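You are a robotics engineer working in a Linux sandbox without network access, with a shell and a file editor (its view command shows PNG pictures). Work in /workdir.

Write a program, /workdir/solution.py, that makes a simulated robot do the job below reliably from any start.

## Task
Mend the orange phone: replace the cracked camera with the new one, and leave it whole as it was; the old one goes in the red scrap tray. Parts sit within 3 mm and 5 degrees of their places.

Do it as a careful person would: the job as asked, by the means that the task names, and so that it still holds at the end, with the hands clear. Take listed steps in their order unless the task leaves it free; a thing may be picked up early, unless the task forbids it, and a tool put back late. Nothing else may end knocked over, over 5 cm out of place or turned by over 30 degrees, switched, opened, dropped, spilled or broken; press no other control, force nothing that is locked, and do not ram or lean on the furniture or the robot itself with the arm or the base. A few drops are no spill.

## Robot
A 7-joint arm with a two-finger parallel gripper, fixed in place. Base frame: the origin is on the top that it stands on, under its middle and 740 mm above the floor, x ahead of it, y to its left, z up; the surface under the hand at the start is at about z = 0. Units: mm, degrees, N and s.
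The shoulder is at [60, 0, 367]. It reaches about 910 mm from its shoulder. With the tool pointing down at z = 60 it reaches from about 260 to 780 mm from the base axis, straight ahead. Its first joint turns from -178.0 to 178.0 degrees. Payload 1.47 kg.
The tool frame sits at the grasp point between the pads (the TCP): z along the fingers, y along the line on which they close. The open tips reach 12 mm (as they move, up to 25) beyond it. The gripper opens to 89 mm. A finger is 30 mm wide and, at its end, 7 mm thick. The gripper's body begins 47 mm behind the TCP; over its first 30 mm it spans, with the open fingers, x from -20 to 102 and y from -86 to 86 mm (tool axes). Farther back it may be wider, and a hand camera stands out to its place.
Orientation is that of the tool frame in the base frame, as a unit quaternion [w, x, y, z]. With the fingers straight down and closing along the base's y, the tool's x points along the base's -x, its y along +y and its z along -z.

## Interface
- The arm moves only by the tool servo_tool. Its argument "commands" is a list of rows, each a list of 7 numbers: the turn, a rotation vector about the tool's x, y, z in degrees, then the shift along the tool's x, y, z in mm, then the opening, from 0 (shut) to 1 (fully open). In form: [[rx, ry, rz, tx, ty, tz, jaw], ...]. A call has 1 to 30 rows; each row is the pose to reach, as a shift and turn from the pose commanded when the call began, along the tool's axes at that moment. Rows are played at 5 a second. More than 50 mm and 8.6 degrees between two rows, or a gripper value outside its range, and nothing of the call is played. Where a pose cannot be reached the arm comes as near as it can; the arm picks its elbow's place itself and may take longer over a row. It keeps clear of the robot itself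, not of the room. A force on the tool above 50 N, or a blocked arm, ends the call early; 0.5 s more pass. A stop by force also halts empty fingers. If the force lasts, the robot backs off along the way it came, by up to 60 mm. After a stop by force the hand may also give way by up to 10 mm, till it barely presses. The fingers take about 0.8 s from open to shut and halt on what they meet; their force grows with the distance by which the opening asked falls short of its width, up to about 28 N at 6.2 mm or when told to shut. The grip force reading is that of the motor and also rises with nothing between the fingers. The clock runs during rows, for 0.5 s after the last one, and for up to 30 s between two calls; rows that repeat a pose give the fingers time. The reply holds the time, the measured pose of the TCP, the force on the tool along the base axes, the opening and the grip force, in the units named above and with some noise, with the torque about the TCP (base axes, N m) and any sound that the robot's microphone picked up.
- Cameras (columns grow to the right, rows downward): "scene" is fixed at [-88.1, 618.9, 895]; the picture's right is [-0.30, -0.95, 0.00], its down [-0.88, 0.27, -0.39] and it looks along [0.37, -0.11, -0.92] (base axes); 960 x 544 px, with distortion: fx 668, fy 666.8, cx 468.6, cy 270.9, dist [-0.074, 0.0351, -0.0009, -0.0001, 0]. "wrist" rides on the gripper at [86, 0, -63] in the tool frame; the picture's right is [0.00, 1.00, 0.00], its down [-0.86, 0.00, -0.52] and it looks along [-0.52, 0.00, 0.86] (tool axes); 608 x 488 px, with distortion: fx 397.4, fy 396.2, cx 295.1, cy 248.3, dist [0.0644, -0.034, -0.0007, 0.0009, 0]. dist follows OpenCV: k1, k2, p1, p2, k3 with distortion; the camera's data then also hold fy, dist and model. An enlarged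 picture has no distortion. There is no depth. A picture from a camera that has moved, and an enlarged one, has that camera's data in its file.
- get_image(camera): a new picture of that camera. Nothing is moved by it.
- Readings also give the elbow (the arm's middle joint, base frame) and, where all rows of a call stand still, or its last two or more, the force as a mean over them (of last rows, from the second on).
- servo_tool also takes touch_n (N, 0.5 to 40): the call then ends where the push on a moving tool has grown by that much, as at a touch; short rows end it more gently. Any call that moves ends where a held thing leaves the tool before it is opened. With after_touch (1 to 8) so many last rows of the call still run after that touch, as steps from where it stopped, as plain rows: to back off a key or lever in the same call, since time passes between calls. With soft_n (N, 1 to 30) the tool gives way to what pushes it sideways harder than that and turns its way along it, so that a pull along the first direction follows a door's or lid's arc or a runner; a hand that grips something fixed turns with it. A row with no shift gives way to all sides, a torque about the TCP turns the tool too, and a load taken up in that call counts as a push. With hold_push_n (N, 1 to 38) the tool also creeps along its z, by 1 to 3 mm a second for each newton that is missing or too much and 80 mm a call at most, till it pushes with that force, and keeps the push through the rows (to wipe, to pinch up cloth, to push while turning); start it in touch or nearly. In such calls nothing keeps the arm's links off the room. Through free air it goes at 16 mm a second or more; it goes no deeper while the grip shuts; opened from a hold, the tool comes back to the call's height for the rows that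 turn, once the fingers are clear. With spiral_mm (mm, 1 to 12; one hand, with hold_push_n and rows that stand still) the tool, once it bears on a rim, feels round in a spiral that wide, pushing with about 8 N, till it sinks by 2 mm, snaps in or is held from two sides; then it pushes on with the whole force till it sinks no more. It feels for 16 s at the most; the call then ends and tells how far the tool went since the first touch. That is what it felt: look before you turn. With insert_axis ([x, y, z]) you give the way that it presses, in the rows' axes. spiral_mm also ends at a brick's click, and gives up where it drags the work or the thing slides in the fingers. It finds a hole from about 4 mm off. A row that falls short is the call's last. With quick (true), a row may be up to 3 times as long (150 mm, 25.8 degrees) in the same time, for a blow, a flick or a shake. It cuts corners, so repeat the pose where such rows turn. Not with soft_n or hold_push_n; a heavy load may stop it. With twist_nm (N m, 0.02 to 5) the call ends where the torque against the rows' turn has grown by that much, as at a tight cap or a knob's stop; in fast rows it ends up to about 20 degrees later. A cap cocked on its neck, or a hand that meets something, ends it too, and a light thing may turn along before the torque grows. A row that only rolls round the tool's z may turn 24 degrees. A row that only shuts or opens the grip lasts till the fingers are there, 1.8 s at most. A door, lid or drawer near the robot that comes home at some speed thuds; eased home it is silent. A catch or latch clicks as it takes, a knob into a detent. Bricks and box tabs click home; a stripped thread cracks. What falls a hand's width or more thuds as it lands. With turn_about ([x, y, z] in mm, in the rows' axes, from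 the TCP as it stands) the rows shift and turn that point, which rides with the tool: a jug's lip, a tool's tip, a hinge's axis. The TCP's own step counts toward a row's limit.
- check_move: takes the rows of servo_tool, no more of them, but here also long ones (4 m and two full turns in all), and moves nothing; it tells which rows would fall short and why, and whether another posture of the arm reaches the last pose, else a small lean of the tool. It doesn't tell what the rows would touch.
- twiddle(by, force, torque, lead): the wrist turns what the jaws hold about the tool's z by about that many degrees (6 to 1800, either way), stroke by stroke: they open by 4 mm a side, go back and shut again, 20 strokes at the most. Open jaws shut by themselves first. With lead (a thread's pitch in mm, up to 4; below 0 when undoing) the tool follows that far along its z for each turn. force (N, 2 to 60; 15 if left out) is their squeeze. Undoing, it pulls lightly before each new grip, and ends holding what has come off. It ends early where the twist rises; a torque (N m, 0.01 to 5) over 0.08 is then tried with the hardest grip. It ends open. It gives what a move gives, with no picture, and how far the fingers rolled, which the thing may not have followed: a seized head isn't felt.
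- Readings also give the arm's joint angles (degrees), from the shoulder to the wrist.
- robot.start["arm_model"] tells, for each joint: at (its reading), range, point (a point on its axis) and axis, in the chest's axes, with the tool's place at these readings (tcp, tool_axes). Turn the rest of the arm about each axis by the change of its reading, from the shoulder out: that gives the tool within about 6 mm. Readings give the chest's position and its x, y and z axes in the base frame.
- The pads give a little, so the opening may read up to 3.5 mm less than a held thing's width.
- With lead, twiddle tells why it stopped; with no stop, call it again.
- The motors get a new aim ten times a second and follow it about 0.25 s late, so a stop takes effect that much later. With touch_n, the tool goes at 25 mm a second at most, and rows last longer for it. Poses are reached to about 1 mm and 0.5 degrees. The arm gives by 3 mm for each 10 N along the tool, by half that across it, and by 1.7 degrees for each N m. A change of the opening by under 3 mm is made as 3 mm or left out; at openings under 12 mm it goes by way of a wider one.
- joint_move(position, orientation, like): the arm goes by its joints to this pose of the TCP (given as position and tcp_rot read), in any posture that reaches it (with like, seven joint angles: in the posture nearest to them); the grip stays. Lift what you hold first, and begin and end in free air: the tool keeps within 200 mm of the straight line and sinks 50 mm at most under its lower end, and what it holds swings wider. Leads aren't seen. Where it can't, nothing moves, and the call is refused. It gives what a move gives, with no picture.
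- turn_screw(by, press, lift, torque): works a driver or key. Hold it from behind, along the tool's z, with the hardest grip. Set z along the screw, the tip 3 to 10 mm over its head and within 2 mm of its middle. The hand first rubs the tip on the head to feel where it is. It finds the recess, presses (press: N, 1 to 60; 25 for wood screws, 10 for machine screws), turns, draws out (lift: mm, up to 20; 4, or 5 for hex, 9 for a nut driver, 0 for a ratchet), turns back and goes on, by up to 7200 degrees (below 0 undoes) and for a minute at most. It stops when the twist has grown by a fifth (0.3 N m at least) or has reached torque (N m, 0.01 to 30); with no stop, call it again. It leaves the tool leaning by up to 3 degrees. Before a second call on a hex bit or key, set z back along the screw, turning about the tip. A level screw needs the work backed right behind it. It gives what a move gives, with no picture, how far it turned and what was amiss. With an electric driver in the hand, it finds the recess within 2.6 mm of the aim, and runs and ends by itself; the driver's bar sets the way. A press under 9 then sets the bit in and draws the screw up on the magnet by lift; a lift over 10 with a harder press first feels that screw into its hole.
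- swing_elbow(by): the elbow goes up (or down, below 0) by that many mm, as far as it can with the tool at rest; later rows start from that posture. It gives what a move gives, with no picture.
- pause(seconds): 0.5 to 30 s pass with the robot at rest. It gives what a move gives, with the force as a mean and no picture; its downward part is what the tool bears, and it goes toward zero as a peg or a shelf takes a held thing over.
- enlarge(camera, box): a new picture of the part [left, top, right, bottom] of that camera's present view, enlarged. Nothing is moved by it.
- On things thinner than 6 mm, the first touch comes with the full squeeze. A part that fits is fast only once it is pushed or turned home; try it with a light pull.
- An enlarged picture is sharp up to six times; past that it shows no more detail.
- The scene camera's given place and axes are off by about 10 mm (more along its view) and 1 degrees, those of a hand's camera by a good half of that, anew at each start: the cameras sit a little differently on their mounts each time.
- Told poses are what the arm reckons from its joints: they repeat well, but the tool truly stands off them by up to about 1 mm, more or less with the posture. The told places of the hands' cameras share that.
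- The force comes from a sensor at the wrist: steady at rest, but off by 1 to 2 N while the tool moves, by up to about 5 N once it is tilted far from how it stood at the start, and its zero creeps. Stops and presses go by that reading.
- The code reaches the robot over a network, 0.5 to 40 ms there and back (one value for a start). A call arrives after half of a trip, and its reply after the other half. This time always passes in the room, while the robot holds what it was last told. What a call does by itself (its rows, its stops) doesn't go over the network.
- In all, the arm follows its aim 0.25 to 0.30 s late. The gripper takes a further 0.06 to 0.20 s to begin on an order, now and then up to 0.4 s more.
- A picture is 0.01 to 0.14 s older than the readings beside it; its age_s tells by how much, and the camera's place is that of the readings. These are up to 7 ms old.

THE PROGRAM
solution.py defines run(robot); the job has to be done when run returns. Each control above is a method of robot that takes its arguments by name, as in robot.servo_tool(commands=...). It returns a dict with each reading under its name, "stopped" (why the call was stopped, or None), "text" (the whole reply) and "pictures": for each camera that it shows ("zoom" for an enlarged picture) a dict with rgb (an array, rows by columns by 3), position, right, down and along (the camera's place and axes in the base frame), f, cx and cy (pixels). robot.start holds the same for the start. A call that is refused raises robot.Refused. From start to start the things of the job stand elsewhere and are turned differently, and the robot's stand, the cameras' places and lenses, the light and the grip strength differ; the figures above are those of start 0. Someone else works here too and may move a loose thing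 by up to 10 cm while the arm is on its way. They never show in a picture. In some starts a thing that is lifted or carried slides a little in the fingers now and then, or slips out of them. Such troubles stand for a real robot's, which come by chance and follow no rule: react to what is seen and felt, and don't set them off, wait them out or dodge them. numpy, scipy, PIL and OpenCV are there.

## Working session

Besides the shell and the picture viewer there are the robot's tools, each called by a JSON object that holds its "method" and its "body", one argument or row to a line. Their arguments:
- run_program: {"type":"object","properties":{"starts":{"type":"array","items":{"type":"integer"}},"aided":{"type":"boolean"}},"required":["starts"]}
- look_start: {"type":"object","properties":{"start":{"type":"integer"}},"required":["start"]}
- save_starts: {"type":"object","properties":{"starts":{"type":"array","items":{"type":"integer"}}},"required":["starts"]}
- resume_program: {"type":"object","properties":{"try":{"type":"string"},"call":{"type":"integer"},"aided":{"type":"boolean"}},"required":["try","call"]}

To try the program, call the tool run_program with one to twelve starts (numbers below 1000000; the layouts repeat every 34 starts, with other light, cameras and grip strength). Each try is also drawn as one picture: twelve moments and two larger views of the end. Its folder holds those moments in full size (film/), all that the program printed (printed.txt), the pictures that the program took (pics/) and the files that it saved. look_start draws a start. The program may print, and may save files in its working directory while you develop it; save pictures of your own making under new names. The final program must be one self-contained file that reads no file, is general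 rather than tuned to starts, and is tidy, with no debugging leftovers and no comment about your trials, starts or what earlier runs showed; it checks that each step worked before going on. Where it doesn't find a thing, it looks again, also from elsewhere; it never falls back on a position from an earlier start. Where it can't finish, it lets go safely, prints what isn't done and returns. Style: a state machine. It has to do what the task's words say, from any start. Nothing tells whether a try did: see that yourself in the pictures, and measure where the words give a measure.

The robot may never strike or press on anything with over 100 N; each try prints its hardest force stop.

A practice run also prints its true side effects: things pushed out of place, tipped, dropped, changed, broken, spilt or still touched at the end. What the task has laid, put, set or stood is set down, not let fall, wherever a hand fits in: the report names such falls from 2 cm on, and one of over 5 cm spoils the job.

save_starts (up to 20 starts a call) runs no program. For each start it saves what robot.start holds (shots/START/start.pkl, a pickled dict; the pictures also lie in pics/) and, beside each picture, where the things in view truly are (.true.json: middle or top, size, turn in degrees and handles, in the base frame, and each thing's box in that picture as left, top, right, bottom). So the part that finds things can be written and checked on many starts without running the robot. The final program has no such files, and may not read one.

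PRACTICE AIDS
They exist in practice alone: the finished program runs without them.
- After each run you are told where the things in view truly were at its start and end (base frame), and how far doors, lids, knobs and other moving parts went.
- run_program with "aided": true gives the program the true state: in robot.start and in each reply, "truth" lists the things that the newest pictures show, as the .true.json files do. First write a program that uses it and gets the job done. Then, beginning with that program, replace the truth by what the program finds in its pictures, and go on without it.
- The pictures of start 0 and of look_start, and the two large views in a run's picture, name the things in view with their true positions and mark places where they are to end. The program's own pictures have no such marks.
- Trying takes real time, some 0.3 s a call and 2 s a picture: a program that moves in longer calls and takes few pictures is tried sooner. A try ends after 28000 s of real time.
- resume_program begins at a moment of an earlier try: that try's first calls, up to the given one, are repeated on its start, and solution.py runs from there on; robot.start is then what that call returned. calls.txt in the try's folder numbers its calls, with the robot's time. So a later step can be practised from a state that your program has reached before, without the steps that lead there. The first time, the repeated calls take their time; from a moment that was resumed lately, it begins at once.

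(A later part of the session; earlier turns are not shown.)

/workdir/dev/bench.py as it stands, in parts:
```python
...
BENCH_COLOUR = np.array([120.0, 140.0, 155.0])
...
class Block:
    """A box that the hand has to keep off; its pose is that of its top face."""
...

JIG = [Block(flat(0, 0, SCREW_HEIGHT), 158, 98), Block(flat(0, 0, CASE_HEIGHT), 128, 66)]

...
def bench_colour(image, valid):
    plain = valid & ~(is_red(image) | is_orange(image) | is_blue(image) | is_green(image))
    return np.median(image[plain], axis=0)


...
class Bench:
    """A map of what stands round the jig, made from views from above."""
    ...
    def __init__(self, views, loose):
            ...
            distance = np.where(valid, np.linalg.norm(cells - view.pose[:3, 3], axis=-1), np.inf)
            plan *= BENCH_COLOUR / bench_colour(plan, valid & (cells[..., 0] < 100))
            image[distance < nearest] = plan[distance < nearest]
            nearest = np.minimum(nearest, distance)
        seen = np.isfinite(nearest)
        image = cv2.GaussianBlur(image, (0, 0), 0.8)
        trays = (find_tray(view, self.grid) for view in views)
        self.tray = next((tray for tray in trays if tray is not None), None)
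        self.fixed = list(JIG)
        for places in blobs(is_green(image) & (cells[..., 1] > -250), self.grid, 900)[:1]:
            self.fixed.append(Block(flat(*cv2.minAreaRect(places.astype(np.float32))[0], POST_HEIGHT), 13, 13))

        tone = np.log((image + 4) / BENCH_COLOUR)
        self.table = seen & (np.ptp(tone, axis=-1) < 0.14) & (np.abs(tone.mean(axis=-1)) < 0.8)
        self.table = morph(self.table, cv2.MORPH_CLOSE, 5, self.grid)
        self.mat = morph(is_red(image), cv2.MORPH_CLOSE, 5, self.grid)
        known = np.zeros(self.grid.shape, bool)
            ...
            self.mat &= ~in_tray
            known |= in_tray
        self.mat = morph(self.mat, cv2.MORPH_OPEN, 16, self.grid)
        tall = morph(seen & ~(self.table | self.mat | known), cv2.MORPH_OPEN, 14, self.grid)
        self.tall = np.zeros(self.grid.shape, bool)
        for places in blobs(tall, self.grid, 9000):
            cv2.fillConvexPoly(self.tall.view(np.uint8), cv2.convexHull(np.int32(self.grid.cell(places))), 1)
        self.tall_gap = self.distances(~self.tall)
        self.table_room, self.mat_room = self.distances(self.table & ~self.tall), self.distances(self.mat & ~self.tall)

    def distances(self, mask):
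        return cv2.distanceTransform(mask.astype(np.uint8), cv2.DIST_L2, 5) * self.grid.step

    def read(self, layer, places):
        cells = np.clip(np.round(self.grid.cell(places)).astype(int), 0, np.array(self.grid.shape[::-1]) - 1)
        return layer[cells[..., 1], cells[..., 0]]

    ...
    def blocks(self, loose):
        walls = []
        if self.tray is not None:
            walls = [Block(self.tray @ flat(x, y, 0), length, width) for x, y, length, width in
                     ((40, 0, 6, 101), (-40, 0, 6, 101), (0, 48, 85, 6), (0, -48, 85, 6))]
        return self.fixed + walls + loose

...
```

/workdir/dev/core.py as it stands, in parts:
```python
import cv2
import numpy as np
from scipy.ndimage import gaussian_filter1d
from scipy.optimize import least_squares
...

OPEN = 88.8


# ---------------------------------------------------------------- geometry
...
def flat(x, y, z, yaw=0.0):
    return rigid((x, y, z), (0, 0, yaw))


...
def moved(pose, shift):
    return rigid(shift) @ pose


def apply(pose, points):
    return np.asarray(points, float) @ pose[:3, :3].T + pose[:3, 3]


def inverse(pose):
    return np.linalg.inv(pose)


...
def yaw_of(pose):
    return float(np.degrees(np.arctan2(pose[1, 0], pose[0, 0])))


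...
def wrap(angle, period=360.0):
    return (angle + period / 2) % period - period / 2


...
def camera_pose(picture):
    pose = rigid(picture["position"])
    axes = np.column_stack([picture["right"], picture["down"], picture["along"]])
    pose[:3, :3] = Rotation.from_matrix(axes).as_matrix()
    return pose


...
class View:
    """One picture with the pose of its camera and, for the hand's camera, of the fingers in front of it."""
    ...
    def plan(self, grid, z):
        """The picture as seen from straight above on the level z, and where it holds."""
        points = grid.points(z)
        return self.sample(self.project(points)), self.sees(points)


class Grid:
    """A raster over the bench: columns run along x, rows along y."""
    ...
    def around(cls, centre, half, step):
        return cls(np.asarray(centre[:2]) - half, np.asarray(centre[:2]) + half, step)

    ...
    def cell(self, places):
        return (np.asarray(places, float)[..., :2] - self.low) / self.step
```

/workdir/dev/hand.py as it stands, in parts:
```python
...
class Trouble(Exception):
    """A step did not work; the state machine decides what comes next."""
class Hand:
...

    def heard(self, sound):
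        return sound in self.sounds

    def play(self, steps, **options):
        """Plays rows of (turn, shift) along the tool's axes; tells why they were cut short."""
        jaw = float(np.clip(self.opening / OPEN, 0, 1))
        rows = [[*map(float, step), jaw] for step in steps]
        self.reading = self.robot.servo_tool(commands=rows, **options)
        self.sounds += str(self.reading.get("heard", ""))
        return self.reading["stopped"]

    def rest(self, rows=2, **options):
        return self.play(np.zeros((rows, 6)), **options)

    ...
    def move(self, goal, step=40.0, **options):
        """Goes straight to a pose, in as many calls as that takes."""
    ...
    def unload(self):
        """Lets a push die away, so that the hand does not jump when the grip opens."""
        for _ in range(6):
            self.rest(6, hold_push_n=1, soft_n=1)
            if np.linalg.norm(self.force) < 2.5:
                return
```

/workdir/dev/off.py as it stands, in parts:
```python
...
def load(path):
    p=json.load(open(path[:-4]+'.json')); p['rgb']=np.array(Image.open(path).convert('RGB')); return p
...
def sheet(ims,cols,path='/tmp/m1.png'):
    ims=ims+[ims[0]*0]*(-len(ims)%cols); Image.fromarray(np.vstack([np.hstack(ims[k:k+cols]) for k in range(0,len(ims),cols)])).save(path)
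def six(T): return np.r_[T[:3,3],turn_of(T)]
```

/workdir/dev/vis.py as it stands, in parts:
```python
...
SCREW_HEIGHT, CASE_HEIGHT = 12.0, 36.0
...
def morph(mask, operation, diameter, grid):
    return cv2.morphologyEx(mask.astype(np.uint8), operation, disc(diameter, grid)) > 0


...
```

```bash
cd /workdir; cat dev/off.py
```

```text
import pickle,sys,json,glob
sys.path.insert(0,'dev')
exec(open('dev/core.py').read()+open('dev/vis.py').read())
from PIL import Image
np.set_printoptions(suppress=True,linewidth=170,precision=2)
F0=flat(220-0.64,520-0.06,0,0); D0=rigid([-0.1-2.2,-1.16+2.2*0,8.64],[-0.19,0.37,-0.34])
def load(path):
    p=json.load(open(path[:-4]+'.json')); p['rgb']=np.array(Image.open(path).convert('RGB')); return p
def ruled(im,g,every=5):
    im=np.clip(im*1.3,0,255).astype(np.uint8).copy(); o=im.copy()
    for ax in (0,1):
        for t in np.arange(np.ceil(g.low[ax]/every)*every,g.low[ax]+g.step*g.shape[1-ax],every):
            c=int(round((t-g.low[ax])/g.step))
            cv2.line(o,(c,0) if ax==0 else (0,c),(c,9999) if ax==0 else (9999,c),(0,255,255),1)
            cv2.putText(im,str(int(t)),(c+2,10) if ax==0 else (0,c-2),0,0.35,(255,255,0))
    return cv2.addWeighted(im,0.75,o,0.25,0)

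def draw(view,shape,pose,size=(500,400)):
    im=np.clip(view.rgb,0,255).astype(np.uint8); im=cv2.resize(im,None,fx=2,fy=2)
    pts=apply(pose,shape.edges(apply(inverse(pose),view.pose[:3,3]))); px=view.project(pts)
    for p,s in zip(px,view.sees(pts)): cv2.circle(im,tuple(np.round(p*2+0.5).astype(int).tolist()),3,(0,255,0) if s else (255,0,255),-1)
    return cv2.resize(im,size,interpolation=cv2.INTER_AREA)
def sheet(ims,cols,path='/tmp/m1.png'):
    ims=ims+[ims[0]*0]*(-len(ims)%cols); Image.fromarray(np.vstack([np.hstack(ims[k:k+cols]) for k in range(0,len(ims),cols)])).save(path)
def six(T): return np.r_[T[:3,3],turn_of(T)]
```

```bash
cd /workdir && cat dev/lib.py dev/e1.py dev/t3.py; cat solution.py | tail -60; ls runs | tail -30; ls shots
```

```text
import numpy as np, cv2, json, pickle, time
from scipy.spatial.transform import Rotation as Rot

def quat_to_mat(q):
    return Rot.from_quat([q[1], q[2], q[3], q[0]]).as_matrix()
def mat_to_quat(R):
    x, y, z, w = Rot.from_matrix(R).as_quat()
    return [float(w), float(x), float(y), float(z)]
def rz(a):
    return Rot.from_euler('z', a, degrees=True).as_matrix()
def down(yaw, pitch=0.0):
    """Tool pointing down with its x axis along heading yaw."""
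    return rz(yaw) @ np.diag([1., -1., -1.]) @ Rot.from_euler('y', pitch, degrees=True).as_matrix()

class Arm:
    def __init__(s, robot):
        s.robot = robot
        s.last = robot.start
        s.p = np.array(robot.start['position'], float)
        s.R = quat_to_mat(robot.start['tcp_rot'])
        s.jaw = min(1.0, robot.start['width'] / 88.8)
    def pos(s): return np.array(s.last['position'], float)
    def rot(s): return quat_to_mat(s.last['tcp_rot'])
    def rows(s, p, R, jaw, step=45., turn=8.):
        dp = s.R.T @ (np.array(p) - s.p)
        rv = Rot.from_matrix(s.R.T @ R).as_rotvec(degrees=True)
        n = int(max(1, np.ceil(np.linalg.norm(dp) / step), np.ceil(np.linalg.norm(rv) / turn)))
        return [[*map(float, rv * k / n), *map(float, dp * k / n), float(jaw)] for k in range(1, n + 1)]
    def go(s, p=None, R=None, jaw=None, step=45., turn=8., hold=0, **kw):
        p = s.p if p is None else np.array(p, float)
        R = s.R if R is None else R
        jaw = s.jaw if jaw is None else jaw
        while True:
            rows = s.rows(p, R, jaw, step, turn)
            done = len(rows) + hold <= 30
            rows = rows + [rows[-1]] * hold if done else rows[:min(len(rows), 30 - hold)]
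            r = s.robot.servo_tool(commands=rows, **kw)
            s.last = r; s.jaw = jaw
            if r['stopped']:
                s.p, s.R = s.pos(), s.rot()
                return r
            s.p = s.p + s.R @ np.array(rows[-1][3:6])
            s.R = s.R @ Rot.from_rotvec(rows[-1][:3], degrees=True).as_matrix()
            if done: return r
def brief(r):
    return ' '.join(f"{k}={r.get(k)}" for k in ['time_s','position','contact_force','ft_torque','width','gripper_force','stopped'])
def tip(w):
    return float(np.interp(w,[0,12,18,27,36,44,52.8,61.9,76.1,88.8],[24.5,25.2,25.3,25.05,24.5,23.7,22.5,20.8,16.8,12.2]))
def truth(r,*names):
    for t in r['truth']:
        if t['name'] in ('round cell','repair leaflet','contact plate','charger board','scrap tray','red scrap tray'): continue
        if not names or t['name'] in names: print('   ',{k:v for k,v in t.items() if k!='box'})
def brief(r):
    extra=[l for l in r['text'].split('\n') if l.split(':')[0] not in r and not l.startswith('stopped in')]
    extra+=[f'{k}={r[k]}' for k in r if k not in ('stopped','text','time_s','position','tcp_rot','contact_force','ft_torque','width','gripper_force','joint angles','elbow',"joints allow a turn about the tool's z of",'chest position','chest axes','truth','pictures','mean force')]
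    return f"t={r['time_s']} p={r['position']} F={r.get('mean force',r['contact_force'])} T={r['ft_torque']} w={r['width']} g={r['gripper_force']} {(r['stopped'] or '')[:70]} {extra or ''}"
def brief(r):
    f=r.get('mean force',r['contact_force'])
    return f"t={r['time_s']} p={r['position']} F={f} T={r['ft_torque']} w={r['width']} g={r['gripper_force']} {(r['stopped'] or '')[:60]} {r.get('heard','')}"
def truth(r,*names):
    for t in r['truth']:
        if t['name'] in names: print('   ',t['name'],t['centre'],t['yaw'],t['tilt'],t['foot_top_z'])
def zoom_at(robot,r,P,half):
    c=r['pictures']['wrist']; d=np.array(P)-c['position']
    u=c['cx']+c['f']*(d@c['right'])/(d@c['along']); v=c['cy']+c['f']*(d@c['down'])/(d@c['along'])
    h=half*c['f']/(d@c['along'])
    return robot.enlarge(camera='wrist',box=[int(max(0,u-h)),int(max(0,v-0.8*h)),int(min(607,u+h)),int(min(487,v+0.8*h))])
def look(robot,P,half):
    r=robot.get_image(camera='wrist'); zoom_at(robot,r,P,half); return r
def zoom_scene(robot,P,half):
    c=robot.start['pictures']['scene']; d=np.array(P)-c['position']
    u=c['cx']+c['f']*(d@c['right'])/(d@c['along']); v=c['cy']+c['f']*(d@c['down'])/(d@c['along'])
    h=half*c['f']/(d@c['along'])
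    return robot.enlarge(camera='scene',box=[int(max(0,u-h)),int(max(0,v-0.57*h)),int(min(959,u+h)),int(min(543,v+0.57*h))])
def settle(a,P,R=None,tol=0.25,ztol=0.6,n=6):
    P=np.array(P,float); a.go(P,R)
    for i in range(n):
        e=a.pos()-P
        if np.hypot(*e[:2])<tol and abs(e[2])<ztol: break
        a.go(a.p-0.6*e)
    return a.pos()-P
def capture_test(a,robot,P0,R0,w,offs,up=6,push=15):
    f=lambda v:np.round(v,1).tolist()
    for dx,dy,da in offs:
        e=settle(a,P0+[dx,dy,up],rz(da)@R0)
        r=a.go(a.p-[0,0,up+3],step=1,touch_n=3); s1=f(a.pos()-P0); h=r.get('heard','')
        out=[]
        for k in range(8):
            r=a.go(a.p-[0,0,1.2],hold=1); F=r['contact_force']
            if r.get('heard') or k==0 or F[2]>push: out.append(f"{f(a.pos()-P0)} F{F} {r.get('heard','')}")
            if F[2]>push: break
        r=a.go(a.p+[0,0,14],step=2)
        print((dx,dy,da),'touch',s1,h,'|',*out,'| pull',r.get('heard'),r['width'],(r['stopped'] or '')[:40])
def press(a,robot,P0,top=30,**kw):
    f=lambda v:np.round(v,1).tolist()
    out=''
    for F in (6,12,18,24,30,36):
        if F>top: break
        r=robot.servo_tool(commands=[[0,0,0,0,0,0,a.jaw]]*5,hold_push_n=F,**kw); a.last=r
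        out=f"{F}:{f(a.pos()-P0)} F{f(r['mean force'] if 'mean force' in r else r['contact_force'])} {r.get('heard','')} {(r['stopped'] or '')[:40]}"
        if r.get('heard'): break
    return out
def resync(a,robot):
    r=robot.servo_tool(commands=[[0,0,0,0,0,-8,a.jaw],[0,0,0,0,0,-16,a.jaw]]); h=r.get('heard')
    a.last=r; a.p=a.pos(); return h
def probe(a,robot,P0,R,tests,up,deep=3):
    f=lambda v:np.round(v,1).tolist()
    for dx,dy,da in tests:
        e=settle(a,P0+[dx,dy,up],rz(da)@R,tol=0.2,n=8); s0=f(a.pos()-P0)
        t0=np.array(robot.pause(seconds=0.5)['ft_torque'])
        r=a.go(a.p-[0,0,up+deep],step=1,touch_n=2)
        r=a.go(a.p-[0,0,0.8],hold=2)
        print((dx,dy,da),s0,'->',f(a.pos()-P0),f(r['mean force']),np.round(np.array(r['ft_torque'])-t0,2).tolist(),r.get('heard',''))
        a.go(a.p+[0,0,P0[2]+up+1-a.p[2]],step=3)
def unload(a,robot):
    for k in range(6):
        r=robot.servo_tool(commands=[[0,0,0,0,0,0,a.jaw]]*6,hold_push_n=1,soft_n=1); a.last=r
        print('  unload',brief(r))
        if np.linalg.norm(r['contact_force'])<2.5: break
    a.p,a.R=a.pos(),a.rot()

import pickle
np.set_printoptions(suppress=True,linewidth=170,precision=2)
def run(robot):
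    h=Hand(robot); p=robot.start['pictures']['scene']
    T=spot_phone(View(p,camera_pose(p)),Grid((-500,-900),(900,900),3)); h.shift([0,0,370-h.height])
    h.frame=flat(*T[:2,3],0,yaw_of(T))
    G=h.frame@hand_pose(-60,-20,370); az=np.degrees(np.arctan2(G[1,3],G[0,3]-60))
    x,y,z,w=Rotation.from_matrix(G[:3,:3]).as_quat()
    h.reading=robot.joint_move(position=G[:3,3].tolist(),orientation=[w,x,y,z],like=[az,10,0,100,0,70,wrap(az-yaw_of(G))])
    def V(p,D=np.eye(4)): return View(p,inverse(h.frame)@camera_pose(p)@D,h.pose)
    T=spot_phone(V(robot.get_image(camera='wrist')['pictures']['wrist']),Grid.around((0,0),200,2)); h.frame=h.frame@flat(*T[:2,3],0,yaw_of(T))
    vs=[]
    for a in [(0,60,160,180),(0,-60,160,180),(5,0,125,180),(0,0,130,135),(0,0,130,90),(0,0,140,50)]:
        h.move(hand_pose(*a)); h.rest(1); vs.append(V(robot.get_image(camera='wrist')['pictures']['wrist']))
    D,J,q=calibrate(vs); h.frame=h.frame@J; print(D[:3,3],turn_of(D),h.frame[:2,3],round(yaw_of(h.frame),2),round(q,2))
    h.move(hand_pose(-20,0,200,150)); h.move(hand_pose(-20,0,340,180,25)); r=robot.get_image(camera='wrist')
    zs=[robot.enlarge(camera='wrist',box=[a,b,a+330,b+265])['pictures']['zoom'] for a in (0,277) for b in (0,222)]
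    pickle.dump((h.frame,D,h.pose,r['pictures']['wrist'],zs,r['truth']),open('sv.pkl','wb'))
from off import *
ims=[]
for s in (0,8,12,13,15,17):
    F,D,tool,p,zs,tr=pickle.load(open(f'runs/030_start{s}/sv.pkl','rb'))
    v=View(p,inverse(F)@camera_pose(p)@D,tool); g=Grid((-300,-345),(300,345),1.5); im,ok=v.plan(g,0); im[~ok]*=0.5
    ims.append(np.clip(im,0,255).astype(np.uint8))
    if s==13:
        v=View(zs[2],inverse(F)@camera_pose(zs[2])@D,tool); g=Grid((-100,100),(-30,165),0.15); a=ruled(v.plan(g,2)[0],g)
        F2,out=pickle.load(open(f'runs/026_start13/cal.pkl','rb')); p=out[-1][1]['pictures']['wrist']; v=View(p,inverse(F)@camera_pose(p)@D); b=ruled(v.plan(g,2)[0],g)
    if s==0:
        v=View(zs[3],inverse(F)@camera_pose(zs[3])@D,tool); g=Grid((5,88),(105,202),0.2); c=ruled(v.plan(g,16)[0],g)
m=np.zeros((1500,1240,3),np.uint8)
sheet(ims,3); t=np.array(Image.open('/tmp/m1.png')); m[:t.shape[0],:t.shape[1]]=t
for k,i in enumerate((c,a)): m[925:925+i.shape[0],k*520:k*520+i.shape[1]]=i
Image.fromarray(m).save('/tmp/m1.png')
            offset = self.offset_to(goal)
            turn = 7.5 if np.hypot(*offset[:2]) > 2 else 8.2
            count = int(max(1, np.ceil(np.linalg.norm(offset[3:]) / step), np.ceil(np.linalg.norm(offset[:3]) / turn)))
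            shares = np.arange(1, count + 1) / count
            if count > 1:
                shares = np.r_[0.4 / count, shares[:-1], 1 - 0.4 / count, 1]
            stopped = self.play(np.outer(shares[:30], offset), **options)
            if stopped or len(shares) <= 30:
                return stopped

    def shift(self, by, step=40.0, **options):
        return self.move(moved(self.pose, by), step, **options)

    def settle(self, goal, within=0.25, tries=7):
        """Creeps up on a pose until the measured pose agrees with it."""
        for attempt in range(tries):
            offset = self.offset_to(goal)
            if np.hypot(*offset[3:5]) < within and abs(offset[5]) < 2 * within and np.abs(offset[:3]).max() < within:
                return
            if np.linalg.norm(offset[3:]) > 3 or np.linalg.norm(offset[:3]) > 2:
                self.move(goal, 20)
            else:
                self.play([0.65 * offset] * 2)

    def touch_down(self, depth, force=2.5, step=1.0):
        """Sinks by up to depth; true if something was met on the way."""
        down = self.pose[:3, :3].T @ [0, 0, -1]
        while depth > 1e-6:
            count = int(min(30, np.ceil(depth / step)))
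            stretch = min(depth, count * step)
            if self.play([np.r_[0, 0, 0, down * stretch * k / count] for k in range(1, count + 1)], touch_n=force):
                return True
            depth -= stretch
        return False

    def unload(self):
        """Lets a push die away, so that the hand does not jump when the grip opens."""
        for _ in range(6):
            self.rest(6, hold_push_n=1, soft_n=1)
            if np.linalg.norm(self.force) < 2.5:
                return

import pickle
np.set_printoptions(suppress=True,linewidth=170,precision=2)
def run(robot):
    h=Hand(robot); p=robot.start['pictures']['scene']
    T=spot_phone(View(p,camera_pose(p)),Grid((-500,-900),(900,900),3)); h.shift([0,0,370-h.height])
    h.frame=flat(*T[:2,3],0,yaw_of(T))
    G=h.frame@hand_pose(-60,-20,370); az=np.degrees(np.arctan2(G[1,3],G[0,3]-60))
    x,y,z,w=Rotation.from_matrix(G[:3,:3]).as_quat()
    h.reading=robot.joint_move(position=G[:3,3].tolist(),orientation=[w,x,y,z],like=[az,10,0,100,0,70,wrap(az-yaw_of(G))])
    def V(p,D=np.eye(4)): return View(p,inverse(h.frame)@camera_pose(p)@D,h.pose)
    T=spot_phone(V(robot.get_image(camera='wrist')['pictures']['wrist']),Grid.around((0,0),200,2)); h.frame=h.frame@flat(*T[:2,3],0,yaw_of(T))
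    vs=[]
    for a in [(0,60,160,180),(0,-60,160,180),(5,0,125,180),(0,0,130,135),(0,0,130,90),(0,0,140,50)]:
        h.move(hand_pose(*a)); h.rest(1); vs.append(V(robot.get_image(camera='wrist')['pictures']['wrist']))
    D,J,q=calibrate(vs); h.frame=h.frame@J; print(D[:3,3],turn_of(D),h.frame[:2,3],round(yaw_of(h.frame),2),round(q,2))
    h.move(hand_pose(-20,0,200,150)); h.move(hand_pose(-20,0,340,180,25)); r=robot.get_image(camera='wrist')
    zs=[robot.enlarge(camera='wrist',box=[a,b,a+330,b+265])['pictures']['zoom'] for a in (0,277) for b in (0,222)]
    pickle.dump((h.frame,D,h.pose,r['pictures']['wrist'],zs,r['truth']),open('sv.pkl','wb'))
013_start0
014_start0
015_start0
016_start0
017_start0
018_start0
019_start0
020_start0
021_start0
022_start0
023_start0
024_start0
025_start0
025_start1
025_start13
025_start17
025_start3
026_start0
026_start1
026_start13
026_start3
027_start1
028_start1
029_start1
030_start0
030_start12
030_start13
030_start15
030_start17
030_start8
0
1
10
11
12
13
14
15
16
17
18
19
2
3
4
5
6
7
8
9
```

```bash
cd /workdir && ls runs/030_start13 runs/030_start13/pics | head -40; python3 - <<'E'
import json,glob
for s in range(20):
    f=glob.glob(f'shots/{s}/pics/*scene*.true.json')
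    if not f: continue
    d=json.load(open(f[0]))
    if s==0: print(json.dumps(d)[:2500])
E
```

```text
runs/030_start13:
calls.txt
film
film.png
pics
printed.txt
solution.py
sv.pkl

runs/030_start13/pics:
000_scene.json
000_scene.png
000_wrist.json
000_wrist.png
004_wrist.json
004_wrist.png
007_wrist.json
007_wrist.png
011_wrist.json
011_wrist.png
014_wrist.json
014_wrist.png
018_wrist.json
018_wrist.png
021_wrist.json
021_wrist.png
025_wrist.json
025_wrist.png
029_wrist.json
029_wrist.png
030_zoom.json
030_zoom.png
031_zoom.json
031_zoom.png
032_zoom.json
032_zoom.png
033_zoom.json
033_zoom.png
{"time_s": 0.0, "things": [{"name": "opened chassis", "centre": [220.0, 520.0, 23.0], "size": [58.0, 121.0, 6.0], "yaw": -90.0, "tilt": 0, "foot_top_z": [20.0, 27.0]}, {"name": "rear shell", "centre": [220.0, 520.0, 30.0], "size": [58.0, 121.0, 11.0], "yaw": -90.0, "tilt": 0, "foot_top_z": [24.0, 35.0], "box": [443, 251, 475, 268]}, {"name": "new camera", "centre": [312.0, 568.0, 2.0], "size": [13.0, 13.0, 5.0], "yaw": 46.0, "tilt": 0, "foot_top_z": [0.0, 5.0], "box": [415, 245, 426, 256]}, {"name": "bumper case", "centre": [220.0, 520.0, 31.0], "size": [62.0, 125.0, 11.0], "yaw": -90.0, "tilt": 0, "foot_top_z": [25.0, 37.0], "box": [437, 247, 501, 337]}, {"name": "red scrap tray", "top": [275.0, 665.0, 4.0], "size": [92.0, 76.0], "yaw": -90.0}, {"name": "round cell", "centre": [185.0, 130.0, 35.0], "size": [18.0, 18.0, 65.0], "yaw": -90.0, "tilt": 0, "foot_top_z": [2.0, 67.0]}, {"name": "round cell", "centre": [237.0, 130.0, 35.0], "size": [18.0, 18.0, 65.0], "yaw": -40.0, "tilt": 0, "foot_top_z": [2.0, 67.0], "box": [700, 196, 724, 223]}]}
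```

```bash
cd /workdir && cat runs/027_start1/solution.py | sed -n '/^import pickle/,$p' | head -90; tail -60 runs/027_start1/printed.txt | cut -c1-260
```

```text
import pickle
np.set_printoptions(suppress=True,linewidth=170,precision=1)
def st(h,t=''): print(t,h.pose[:3,3],round(yaw_of(h.pose),1),'F',h.force,'w',h.width,h.sounds,(h.reading['stopped'] or '')[:50]); h.sounds=''
def zoom(robot,h,r,P,half,D):
    p=r['pictures']['wrist']; v=View(p,inverse(h.frame)@camera_pose(p)@D); c=v.project(np.array(P,float)); s=half*400/np.linalg.norm(v.pose[:3,3]-P)
    return robot.enlarge(camera='wrist',box=[int(max(0,c[0]-s)),int(max(0,c[1]-0.8*s)),int(min(607,c[0]+s)),int(min(487,c[1]+0.8*s))])
def run(robot):
    h=Hand(robot); h.frame=flat(520,-220,0,-90)@flat(0.73,-0.22,0); D=rigid([-2.52,3.14,-9.36],[-0.19,0.44,0.78])
    h.shift([0,0,370-h.height]); G=h.frame@hand_pose(-60,-20,370); az=np.degrees(np.arctan2(G[1,3],G[0,3]-60))
    x,y,z,w=Rotation.from_matrix(G[:3,:3]).as_quat()
    h.reading=robot.joint_move(position=G[:3,3].tolist(),orientation=[w,x,y,z],like=[az,10,0,100,0,70,wrap(az-yaw_of(G))])
    data={}
    def shot(name,P=None,half=None):
        r=robot.get_image(camera='wrist'); data[name]=(h.reading,r['pictures']['wrist'],zoom(robot,h,r,P,half,D)['pictures']['zoom'] if P else None)
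    h.move(hand_pose(0,0,150))
    for k in range(3):
        a=h.pose[:3,3]; p=robot.get_image(camera='wrist')['pictures']['wrist']; print('drift',np.round(a,2).tolist(),np.round((inverse(tool_pose(h.reading))@camera_pose(p))[:3,3],2).tolist()); h.reading=robot.pause(seconds=0.5)
    for name,u,w,z,top,half,spot in [('case',0,62,47.5,36,75,(10,-205)),('shell',0,58,48.4,35,75,(10,-125)),('shield',37,54,50.5,33,40,(105,-205)),('bracket',48,48,51.8,32,35,(105,-125))]:
        h.opening=OPEN; h.move(hand_pose(u+25,0,110)); shot(name+' seated',(u,0,top),half)
        h.opening=w+9; h.settle(hand_pose(u,0,z+16)); h.touch_down(16,4,2); st(h,name); h.set_opening(0,4); st(h); shot(name+' gripped',(u,0,top),half)
        h.shift([0,0,20],2); st(h); shot(name+' held',(u,0,top+20),half)
        h.move(hand_pose(*spot,z+20)); h.move(hand_pose(*spot,z-15),10); h.touch_down(15); st(h,'laid'); h.set_opening(w+9); h.shift([0,0,40],10)
        h.opening=OPEN; h.move(hand_pose(spot[0]+25,spot[1],85)); shot(name+' laid',(*spot,10),half)
    h.move(hand_pose(48,21,100,180)); h.opening=17.5; h.move(hand_pose(48,21,75,90)); shot('camera seated',(48,15,31),20)
    h.settle(hand_pose(48,21,58,90)); h.touch_down(9); st(h,'board'); h.shift([0,0,1.6]); st(h); h.set_opening(0,4); st(h); home=h.pose; shot('camera gripped',(48,15,31),20)
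    h.shift([0,0,15],2); st(h); shot('camera held',(48,15,46),20)
    h.move(hand_pose(97,106,68,90)); shot('tray'); h.move(hand_pose(97,106,40,90),10); h.touch_down(15); st(h,'tray'); h.set_opening(20); h.shift([0,0,40],10); shot('in tray',(97,106,6),30)
    pickle.dump((h.frame,D,data,home),open('data.pkl','wb'))
    h.opening=30; h.move(hand_pose(-124,-25,75,107)); shot('new',(-124,-25,4),20)
    pickle.dump((h.frame,D,data,home),open('data.pkl','wb'))
drift [-1.43, 0.42, 149.3] [85.36, 0.23, -61.84]
drift [-1.53, 0.12, 149.5] [85.46, -0.01, -61.74]
drift [-1.53, 0.12, 149.5] [85.46, -0.01, -61.74]
case [ 0.1  0.5 48.2] 180.0 F [-0.1  0.1  0.5] w 70.8  
 [-0.   0.2 47.7] 180.0 F [-0.1  0.1  0.6] w 61.6  
 [ 0.2 -0.4 67.3] -179.8 F [ 0.3  0.3 -0.4] w 61.6 pop 
laid [  11.1 -204.3   25. ] -179.8 F [0.  0.3 0.5] w 61.6  stopped in row 10: the force on the tool changed b
shell [ 0.2  0.4 48.9] 179.9 F [0.  0.1 0.5] w 66.9  
 [ 0.2  0.3 49. ] 179.9 F [0.2 0.  0.6] w 58.0  
 [ 0.5  0.1 68.8] 179.9 F [0.2 0.2 0.1] w 58.0 pop 
laid [  10.7 -125.2   27.3] 179.8 F [ 0.1 -0.1  0.3] w 58.0  stopped in row 9: the force on the tool changed by
shield [36.8  0.  50.2] -179.7 F [ 0.6 -0.   0.3] w 62.7  
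 [37.   0.1 50.7] 179.9 F [0.8 0.1 0.4] w 54.0  
 [36.3 -0.3 70.4] 179.8 F [0.4 0.3 0. ] w 54.0 pop 
laid [ 105.6 -204.3   28.7] -179.7 F [ 0.3 -0.   0.6] w 54.0  stopped in row 9: the force on the tool changed by
bracket [47.4  0.2 51.4] 180.0 F [ 0.2 -0.3  0.1] w 56.8  
 [47.4  0.3 51.4] -179.9 F [ 0.2 -0.2  0.4] w 47.9  
 [47.3  0.2 72. ] -179.9 F [-0.1  0.   0.2] w 47.9 pop 
laid [ 105.6 -124.6   26.7] -180.0 F [ 0.3 -0.4  0.8] w 47.9  stopped in row 13: the force on the tool changed b
board [48.3 21.2 51.6] 90.1 F [ 0.3 -0.3  0.6] w 17.6  stopped in row 9: the force on the tool changed by
 [48.3 21.1 52.5] 90.1 F [ 0.5 -0.2  0.3] w 17.6  
 [47.7 20.9 53.6] 90.1 F [-0.6 -0.3  0.3] w 12.9  
 [48.3 20.6 68.2] 90.1 F [0.2 0.1 0.6] w 12.9 pop 
tray [ 97.9 106.8  30.9] 89.7 F [0.2 0.1 0.4] w 12.9  stopped in row 13: the force on the tool changed b
```

View /workdir/runs/027_start1/film.png

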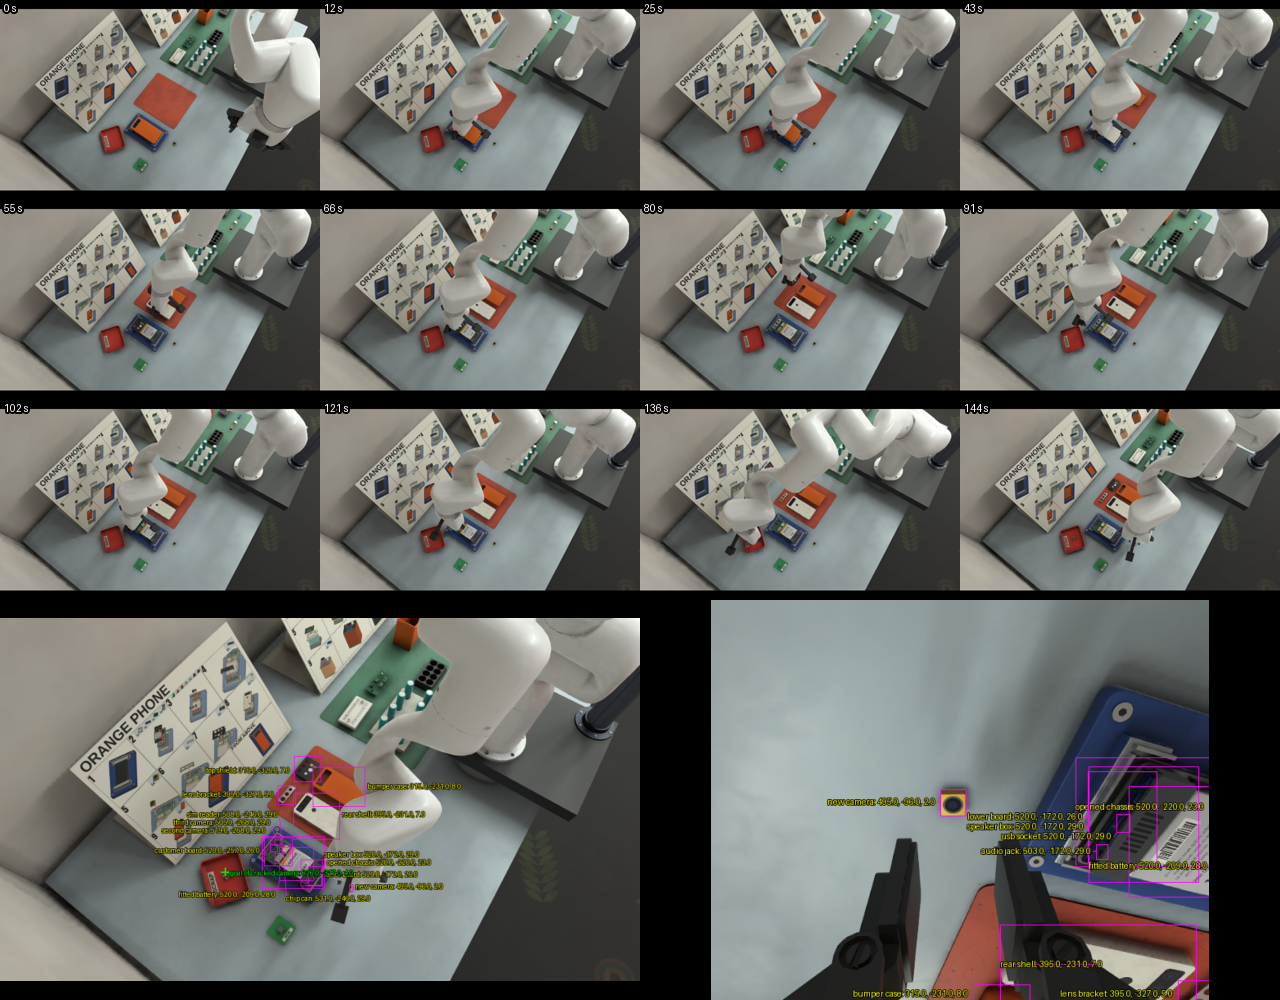

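```bash
cd /workdir && cat > dev/t4.py <<'E'
from off import *
s=pickle.load(open('shots/0/start.pkl','rb'))
for j in s['arm_model']['joints'] if 'joints' in s['arm_model'] else s['arm_model']: print(j)
print({k:v for k,v in s['arm_model'].items() if k!='joints'})
F,D,data,home=pickle.load(open('runs/027_start1/data.pkl','rb'))
ims=[]
for n,k in (('camera seated',1),('camera held',1),('camera held',2),('bracket seated',2),('case held',1),('tray',1)):
    ims.append(cv2.resize(np.array(data[n][k]['rgb']),(480,385)))
sheet(ims,3)
E
python3 dev/t4.py
```

```text
at
range
point
axis
slides
tcp
tool_axes
{'at': [90.77, -10.24, 6.46, 136.73, 1.43, 53.47, -83.74], 'range': [[-175.0, 175.0], [-116.0, 118.0], [-175.0, 175.0], [-3.0, 181.0], [-175.0, 175.0], [-95.0, 178.0], [-175.0, 175.0]], 'point': [[60.0, 0.0, 0.0], [60.0, 0.0, 0.0], [60.7, -52.1, 288.4], [54.1, -0.8, 297.6], [17.0, 318.3, 155.9], [17.0, 318.3, 155.9], [8.7, 393.8, 58.9]], 'axis': [[0.0, 0.0, 1.0], [-0.9999, -0.0135, 0.0], [0.0024, -0.1778, 0.9841], [-0.9921, -0.1241, -0.02], [-0.0879, 0.7986, -0.5954], [-0.994, -0.1094, 0.0001], [-0.0001, -0.0002, -1.0]], 'slides': [False, False, False, False, False, False, False], 'tcp': [8.7, 393.8, -90.9], 'tool_axes': [[-1.0, -0.0003, 0.0001], [-0.0003, 1.0, -0.0002], [-0.0001, -0.0002, -1.0]]}
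```

View /tmp/m1.png

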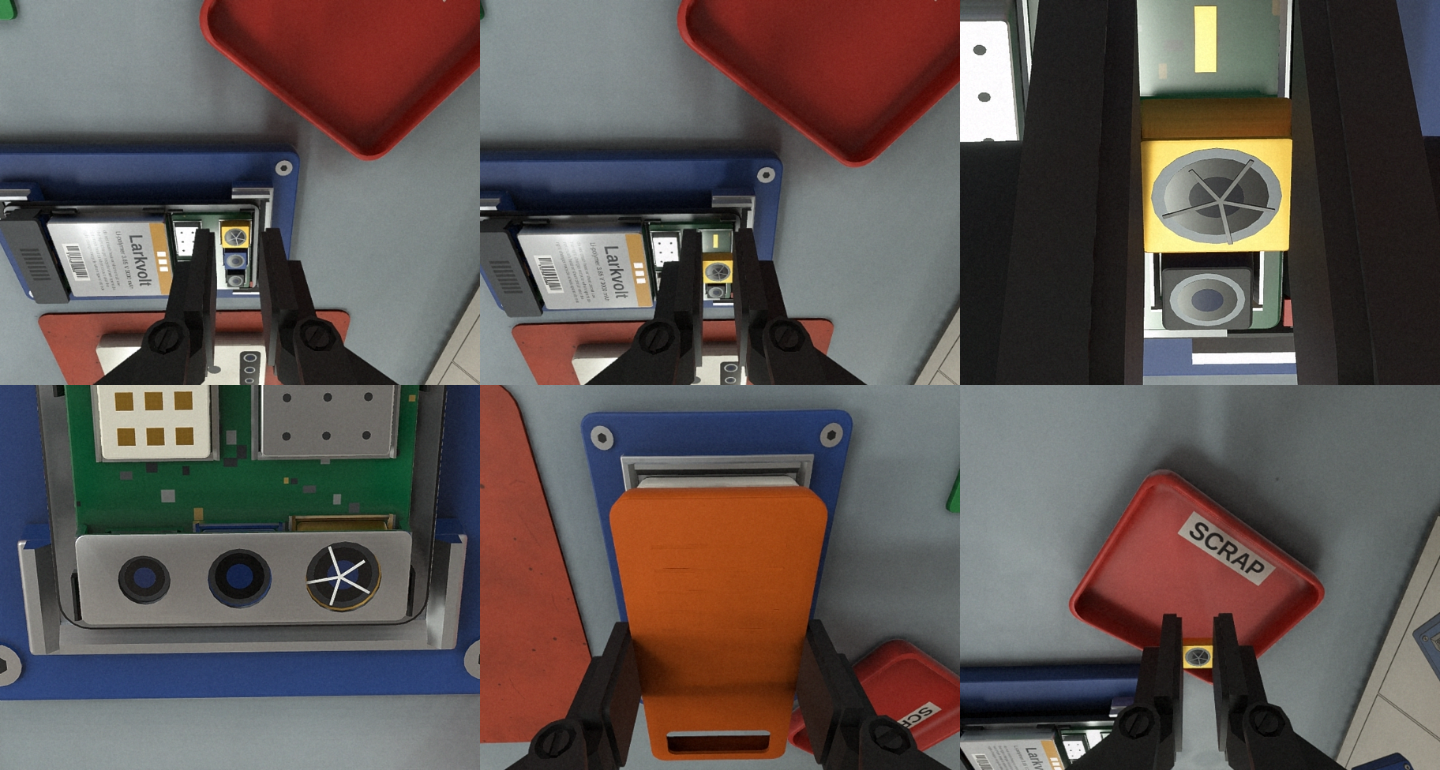

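```bash
cd /workdir && python3 - <<'E'
import re
s=open('dev/core.py').read()
s=s.replace('''import cv2
import numpy as np
''','''"""Mends the orange phone: strips it down to the cracked camera, scraps that, fits the new one and closes it up.

All places are in the frame of the phone's jig: x toward the phone's camera end, y to its left, z up from the bench.
"""
from dataclasses import dataclass
from itertools import product
from typing import Callable

import cv2
import numpy as np
''')
s=s.replace("OPEN = 88.8\n","OPEN = 88.8\nSHOULDER = np.array([60.0, 0.0, 367.0])\n")
s=s.replace('''def apply(pose, points):''','''def placed(pose, place):
    return moved(pose, place - pose[:3, 3])


def apply(pose, points):''')
open('dev/core.py','w').write(s)
s=open('dev/hand.py').read()
s=s[:s.index('    def unload(self):')]
s+='''    def unload(self):
        """Lets a push die away, so that the hand does not jump when the grip opens."""
        self.rest(3)
        for _ in range(10):
            if np.linalg.norm(self.force) < 3:
                return
            self.play([np.r_[0, 0, 0, self.force @ self.pose[:3, :3] * (0.11, 0.11, 0.24)]] * 4)

    def bearing(self, pose):
        x, y, _ = apply(self.frame, pose[:3, 3]) - SHOULDER
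        return float(np.degrees(np.arctan2(y, x)))

    def wrist_angle(self, pose):
        """About what the last joint reads with the tool at this pose."""
        return wrap(self.bearing(pose) - yaw_of(self.frame @ pose))

    def reaches(self, pose):
        wrist = apply(self.frame @ pose, (0, 0, -247)) - SHOULDER
        return np.hypot(*wrist[:2]) > 240 and np.linalg.norm(wrist) < 700 and abs(self.wrist_angle(pose)) < 166

    def go(self, goal, step=40.0):
        """A move through free air."""
        stopped = self.move(goal, step)
        if stopped:
            raise Trouble(f"a move was cut short ({stopped})")

    def rise(self, level, step=15.0):
        if self.height < level - 1.5:
            self.go(moved(self.pose, (0, 0, level - self.height)), step)

    def route(self, goal, spacing):
        """Poses on the way to a goal, at most so many degrees apart, turning the way that the wrist allows."""
        start = self.pose
        turn = wrap(self.bearing(goal) - self.bearing(start)) + self.reading["joint angles"][6] - self.wrist_angle(goal)
        turn += wrap(yaw_of(goal) - yaw_of(start) - turn)
        shares = np.linspace(0, 1, int(abs(turn) // spacing) + 2)[1:-1]
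        return [placed(flat(0, 0, 0, share * turn) @ start, start[:3, 3] + share * (goal - start)[:3, 3])
                for share in shares] + [goal]

    def travel(self, goal, step=40.0):
        for pose in self.route(goal, 140):
            self.go(pose, step)

    def is_twisted(self):
        joints = self.reading["joint angles"]
        return max(abs(joints[2]), abs(joints[4]), abs(joints[6] - self.wrist_angle(self.pose))) > 45

    def unwind(self, goal):
        """Goes to a pose high over the bench and takes up the posture with the elbow on top."""
        pose = self.frame @ goal
        x, y, z, w = Rotation.from_matrix(pose[:3, :3]).as_quat()
        self.reading = self.robot.joint_move(position=pose[:3, 3].tolist(), orientation=[w, x, y, z],
                                             like=[self.bearing(goal), 10, 0, 100, 0, 70, self.wrist_angle(goal)])
'''
s=s.replace('''    def heard(self, sound):
        return sound in self.sounds
''','''    def heard(self, sound):
        return sound in self.sounds

    def snapped(self):
        """Whether the last sound was that of a part going home."""
        return self.sounds.rfind("snap") > self.sounds.rfind("pop")
''')
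open('dev/hand.py','w').write(s)

s=open('dev/bench.py').read()
s=s.replace('''JIG = [Block(flat(0, 0, SCREW_HEIGHT), 158, 98), Block(flat(0, 0, CASE_HEIGHT), 128, 66)]''','''JIG, PHONE = Block(flat(0, 0, SCREW_HEIGHT), 158, 98), Block(flat(0, 0, CASE_HEIGHT), 134, 74)''')
s=s.replace("self.fixed = list(JIG)","self.fixed = [JIG]")
s=s.replace('''        self.table_room, self.mat_room = self.distances(self.table & ~self.tall), self.distances(self.mat & ~self.tall)
''','''        self.table_room, self.mat_room = self.distances(self.table & ~self.tall), self.distances(self.mat & ~self.tall)
        self.free_room = self.distances(morph(self.table | self.mat, cv2.MORPH_CLOSE, 9, self.grid) & ~self.tall)
''')
open('dev/bench.py','w').write(s)
E
cat > dev/t5.py <<'E'
from off import *
exec(open('dev/hand.py').read()+open('dev/bench.py').read())
import time
ims=[]
for s in (0,8,12,13,15,17):
    F,D,tool,p,zs,tr=pickle.load(open(f'runs/030_start{s}/sv.pkl','rb'))
    v=View(p,inverse(F)@camera_pose(p)@D,tool); t=time.time()
    g=Grid.around((-40,0),170,2.); v=View(p,inverse(F)@camera_pose(p)@D,tool,gains=BENCH_COLOUR/bench_colour(*v.plan(g,0)))
    b=Bench([v],[PHONE]); g=b.grid
    im,ok=v.plan(g,0); im[~ok]*=0.4; im=np.clip(im,0,255)
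    o=im.copy(); o[b.table_room>12]=(0,200,0); o[b.mat_room>12]=(255,255,0); o[b.tall]=(255,0,255); im=(0.6*im+0.4*o).astype(np.uint8)
    for k in b.blocks([]):
        q=apply(k.pose,[(a*k.half[0],c*k.half[1],0) for a,c in ((1,1),(1,-1),(-1,-1),(-1,1))]); cv2.polylines(im,[np.int32(g.cell(q))],True,(0,0,0))
    T=[x for x in tr if x['name']=='red scrap tray']
    print(s,round(time.time()-t,1),None if b.tray is None else six(b.tray),apply(inverse(F),T[0]['top']) if T else None, np.hypot(*(np.array(T[0]['top'][:2])-[60,0])) if T else 0)
    ims.append(cv2.resize(im,None,fx=1.4,fy=1.4))
sheet(ims,3)
E
python3 dev/t5.py
```

```text
0 0.9 [ 55.78 146.61  11.29   0.     0.   179.89] [ 55.89 145.1    4.  ] 698.8919802086729
8 0.8 None [ -22.55 -110.45    6.  ] 420.7386362101774
12 0.9 None [-60.48 212.41   4.  ] 759.0711429108605
13 0.8 None [-133.38    1.09    4.  ] 634.1135544995076
15 0.9 [ 28.76 121.71  12.12  -0.     0.    28.83] [ 26.98 121.32   4.  ] 696.8536431705011
17 0.9 [ 37.92 120.73  17.35   0.     0.   134.66] [ 38.92 123.71   4.  ] 610.6791301493772
```

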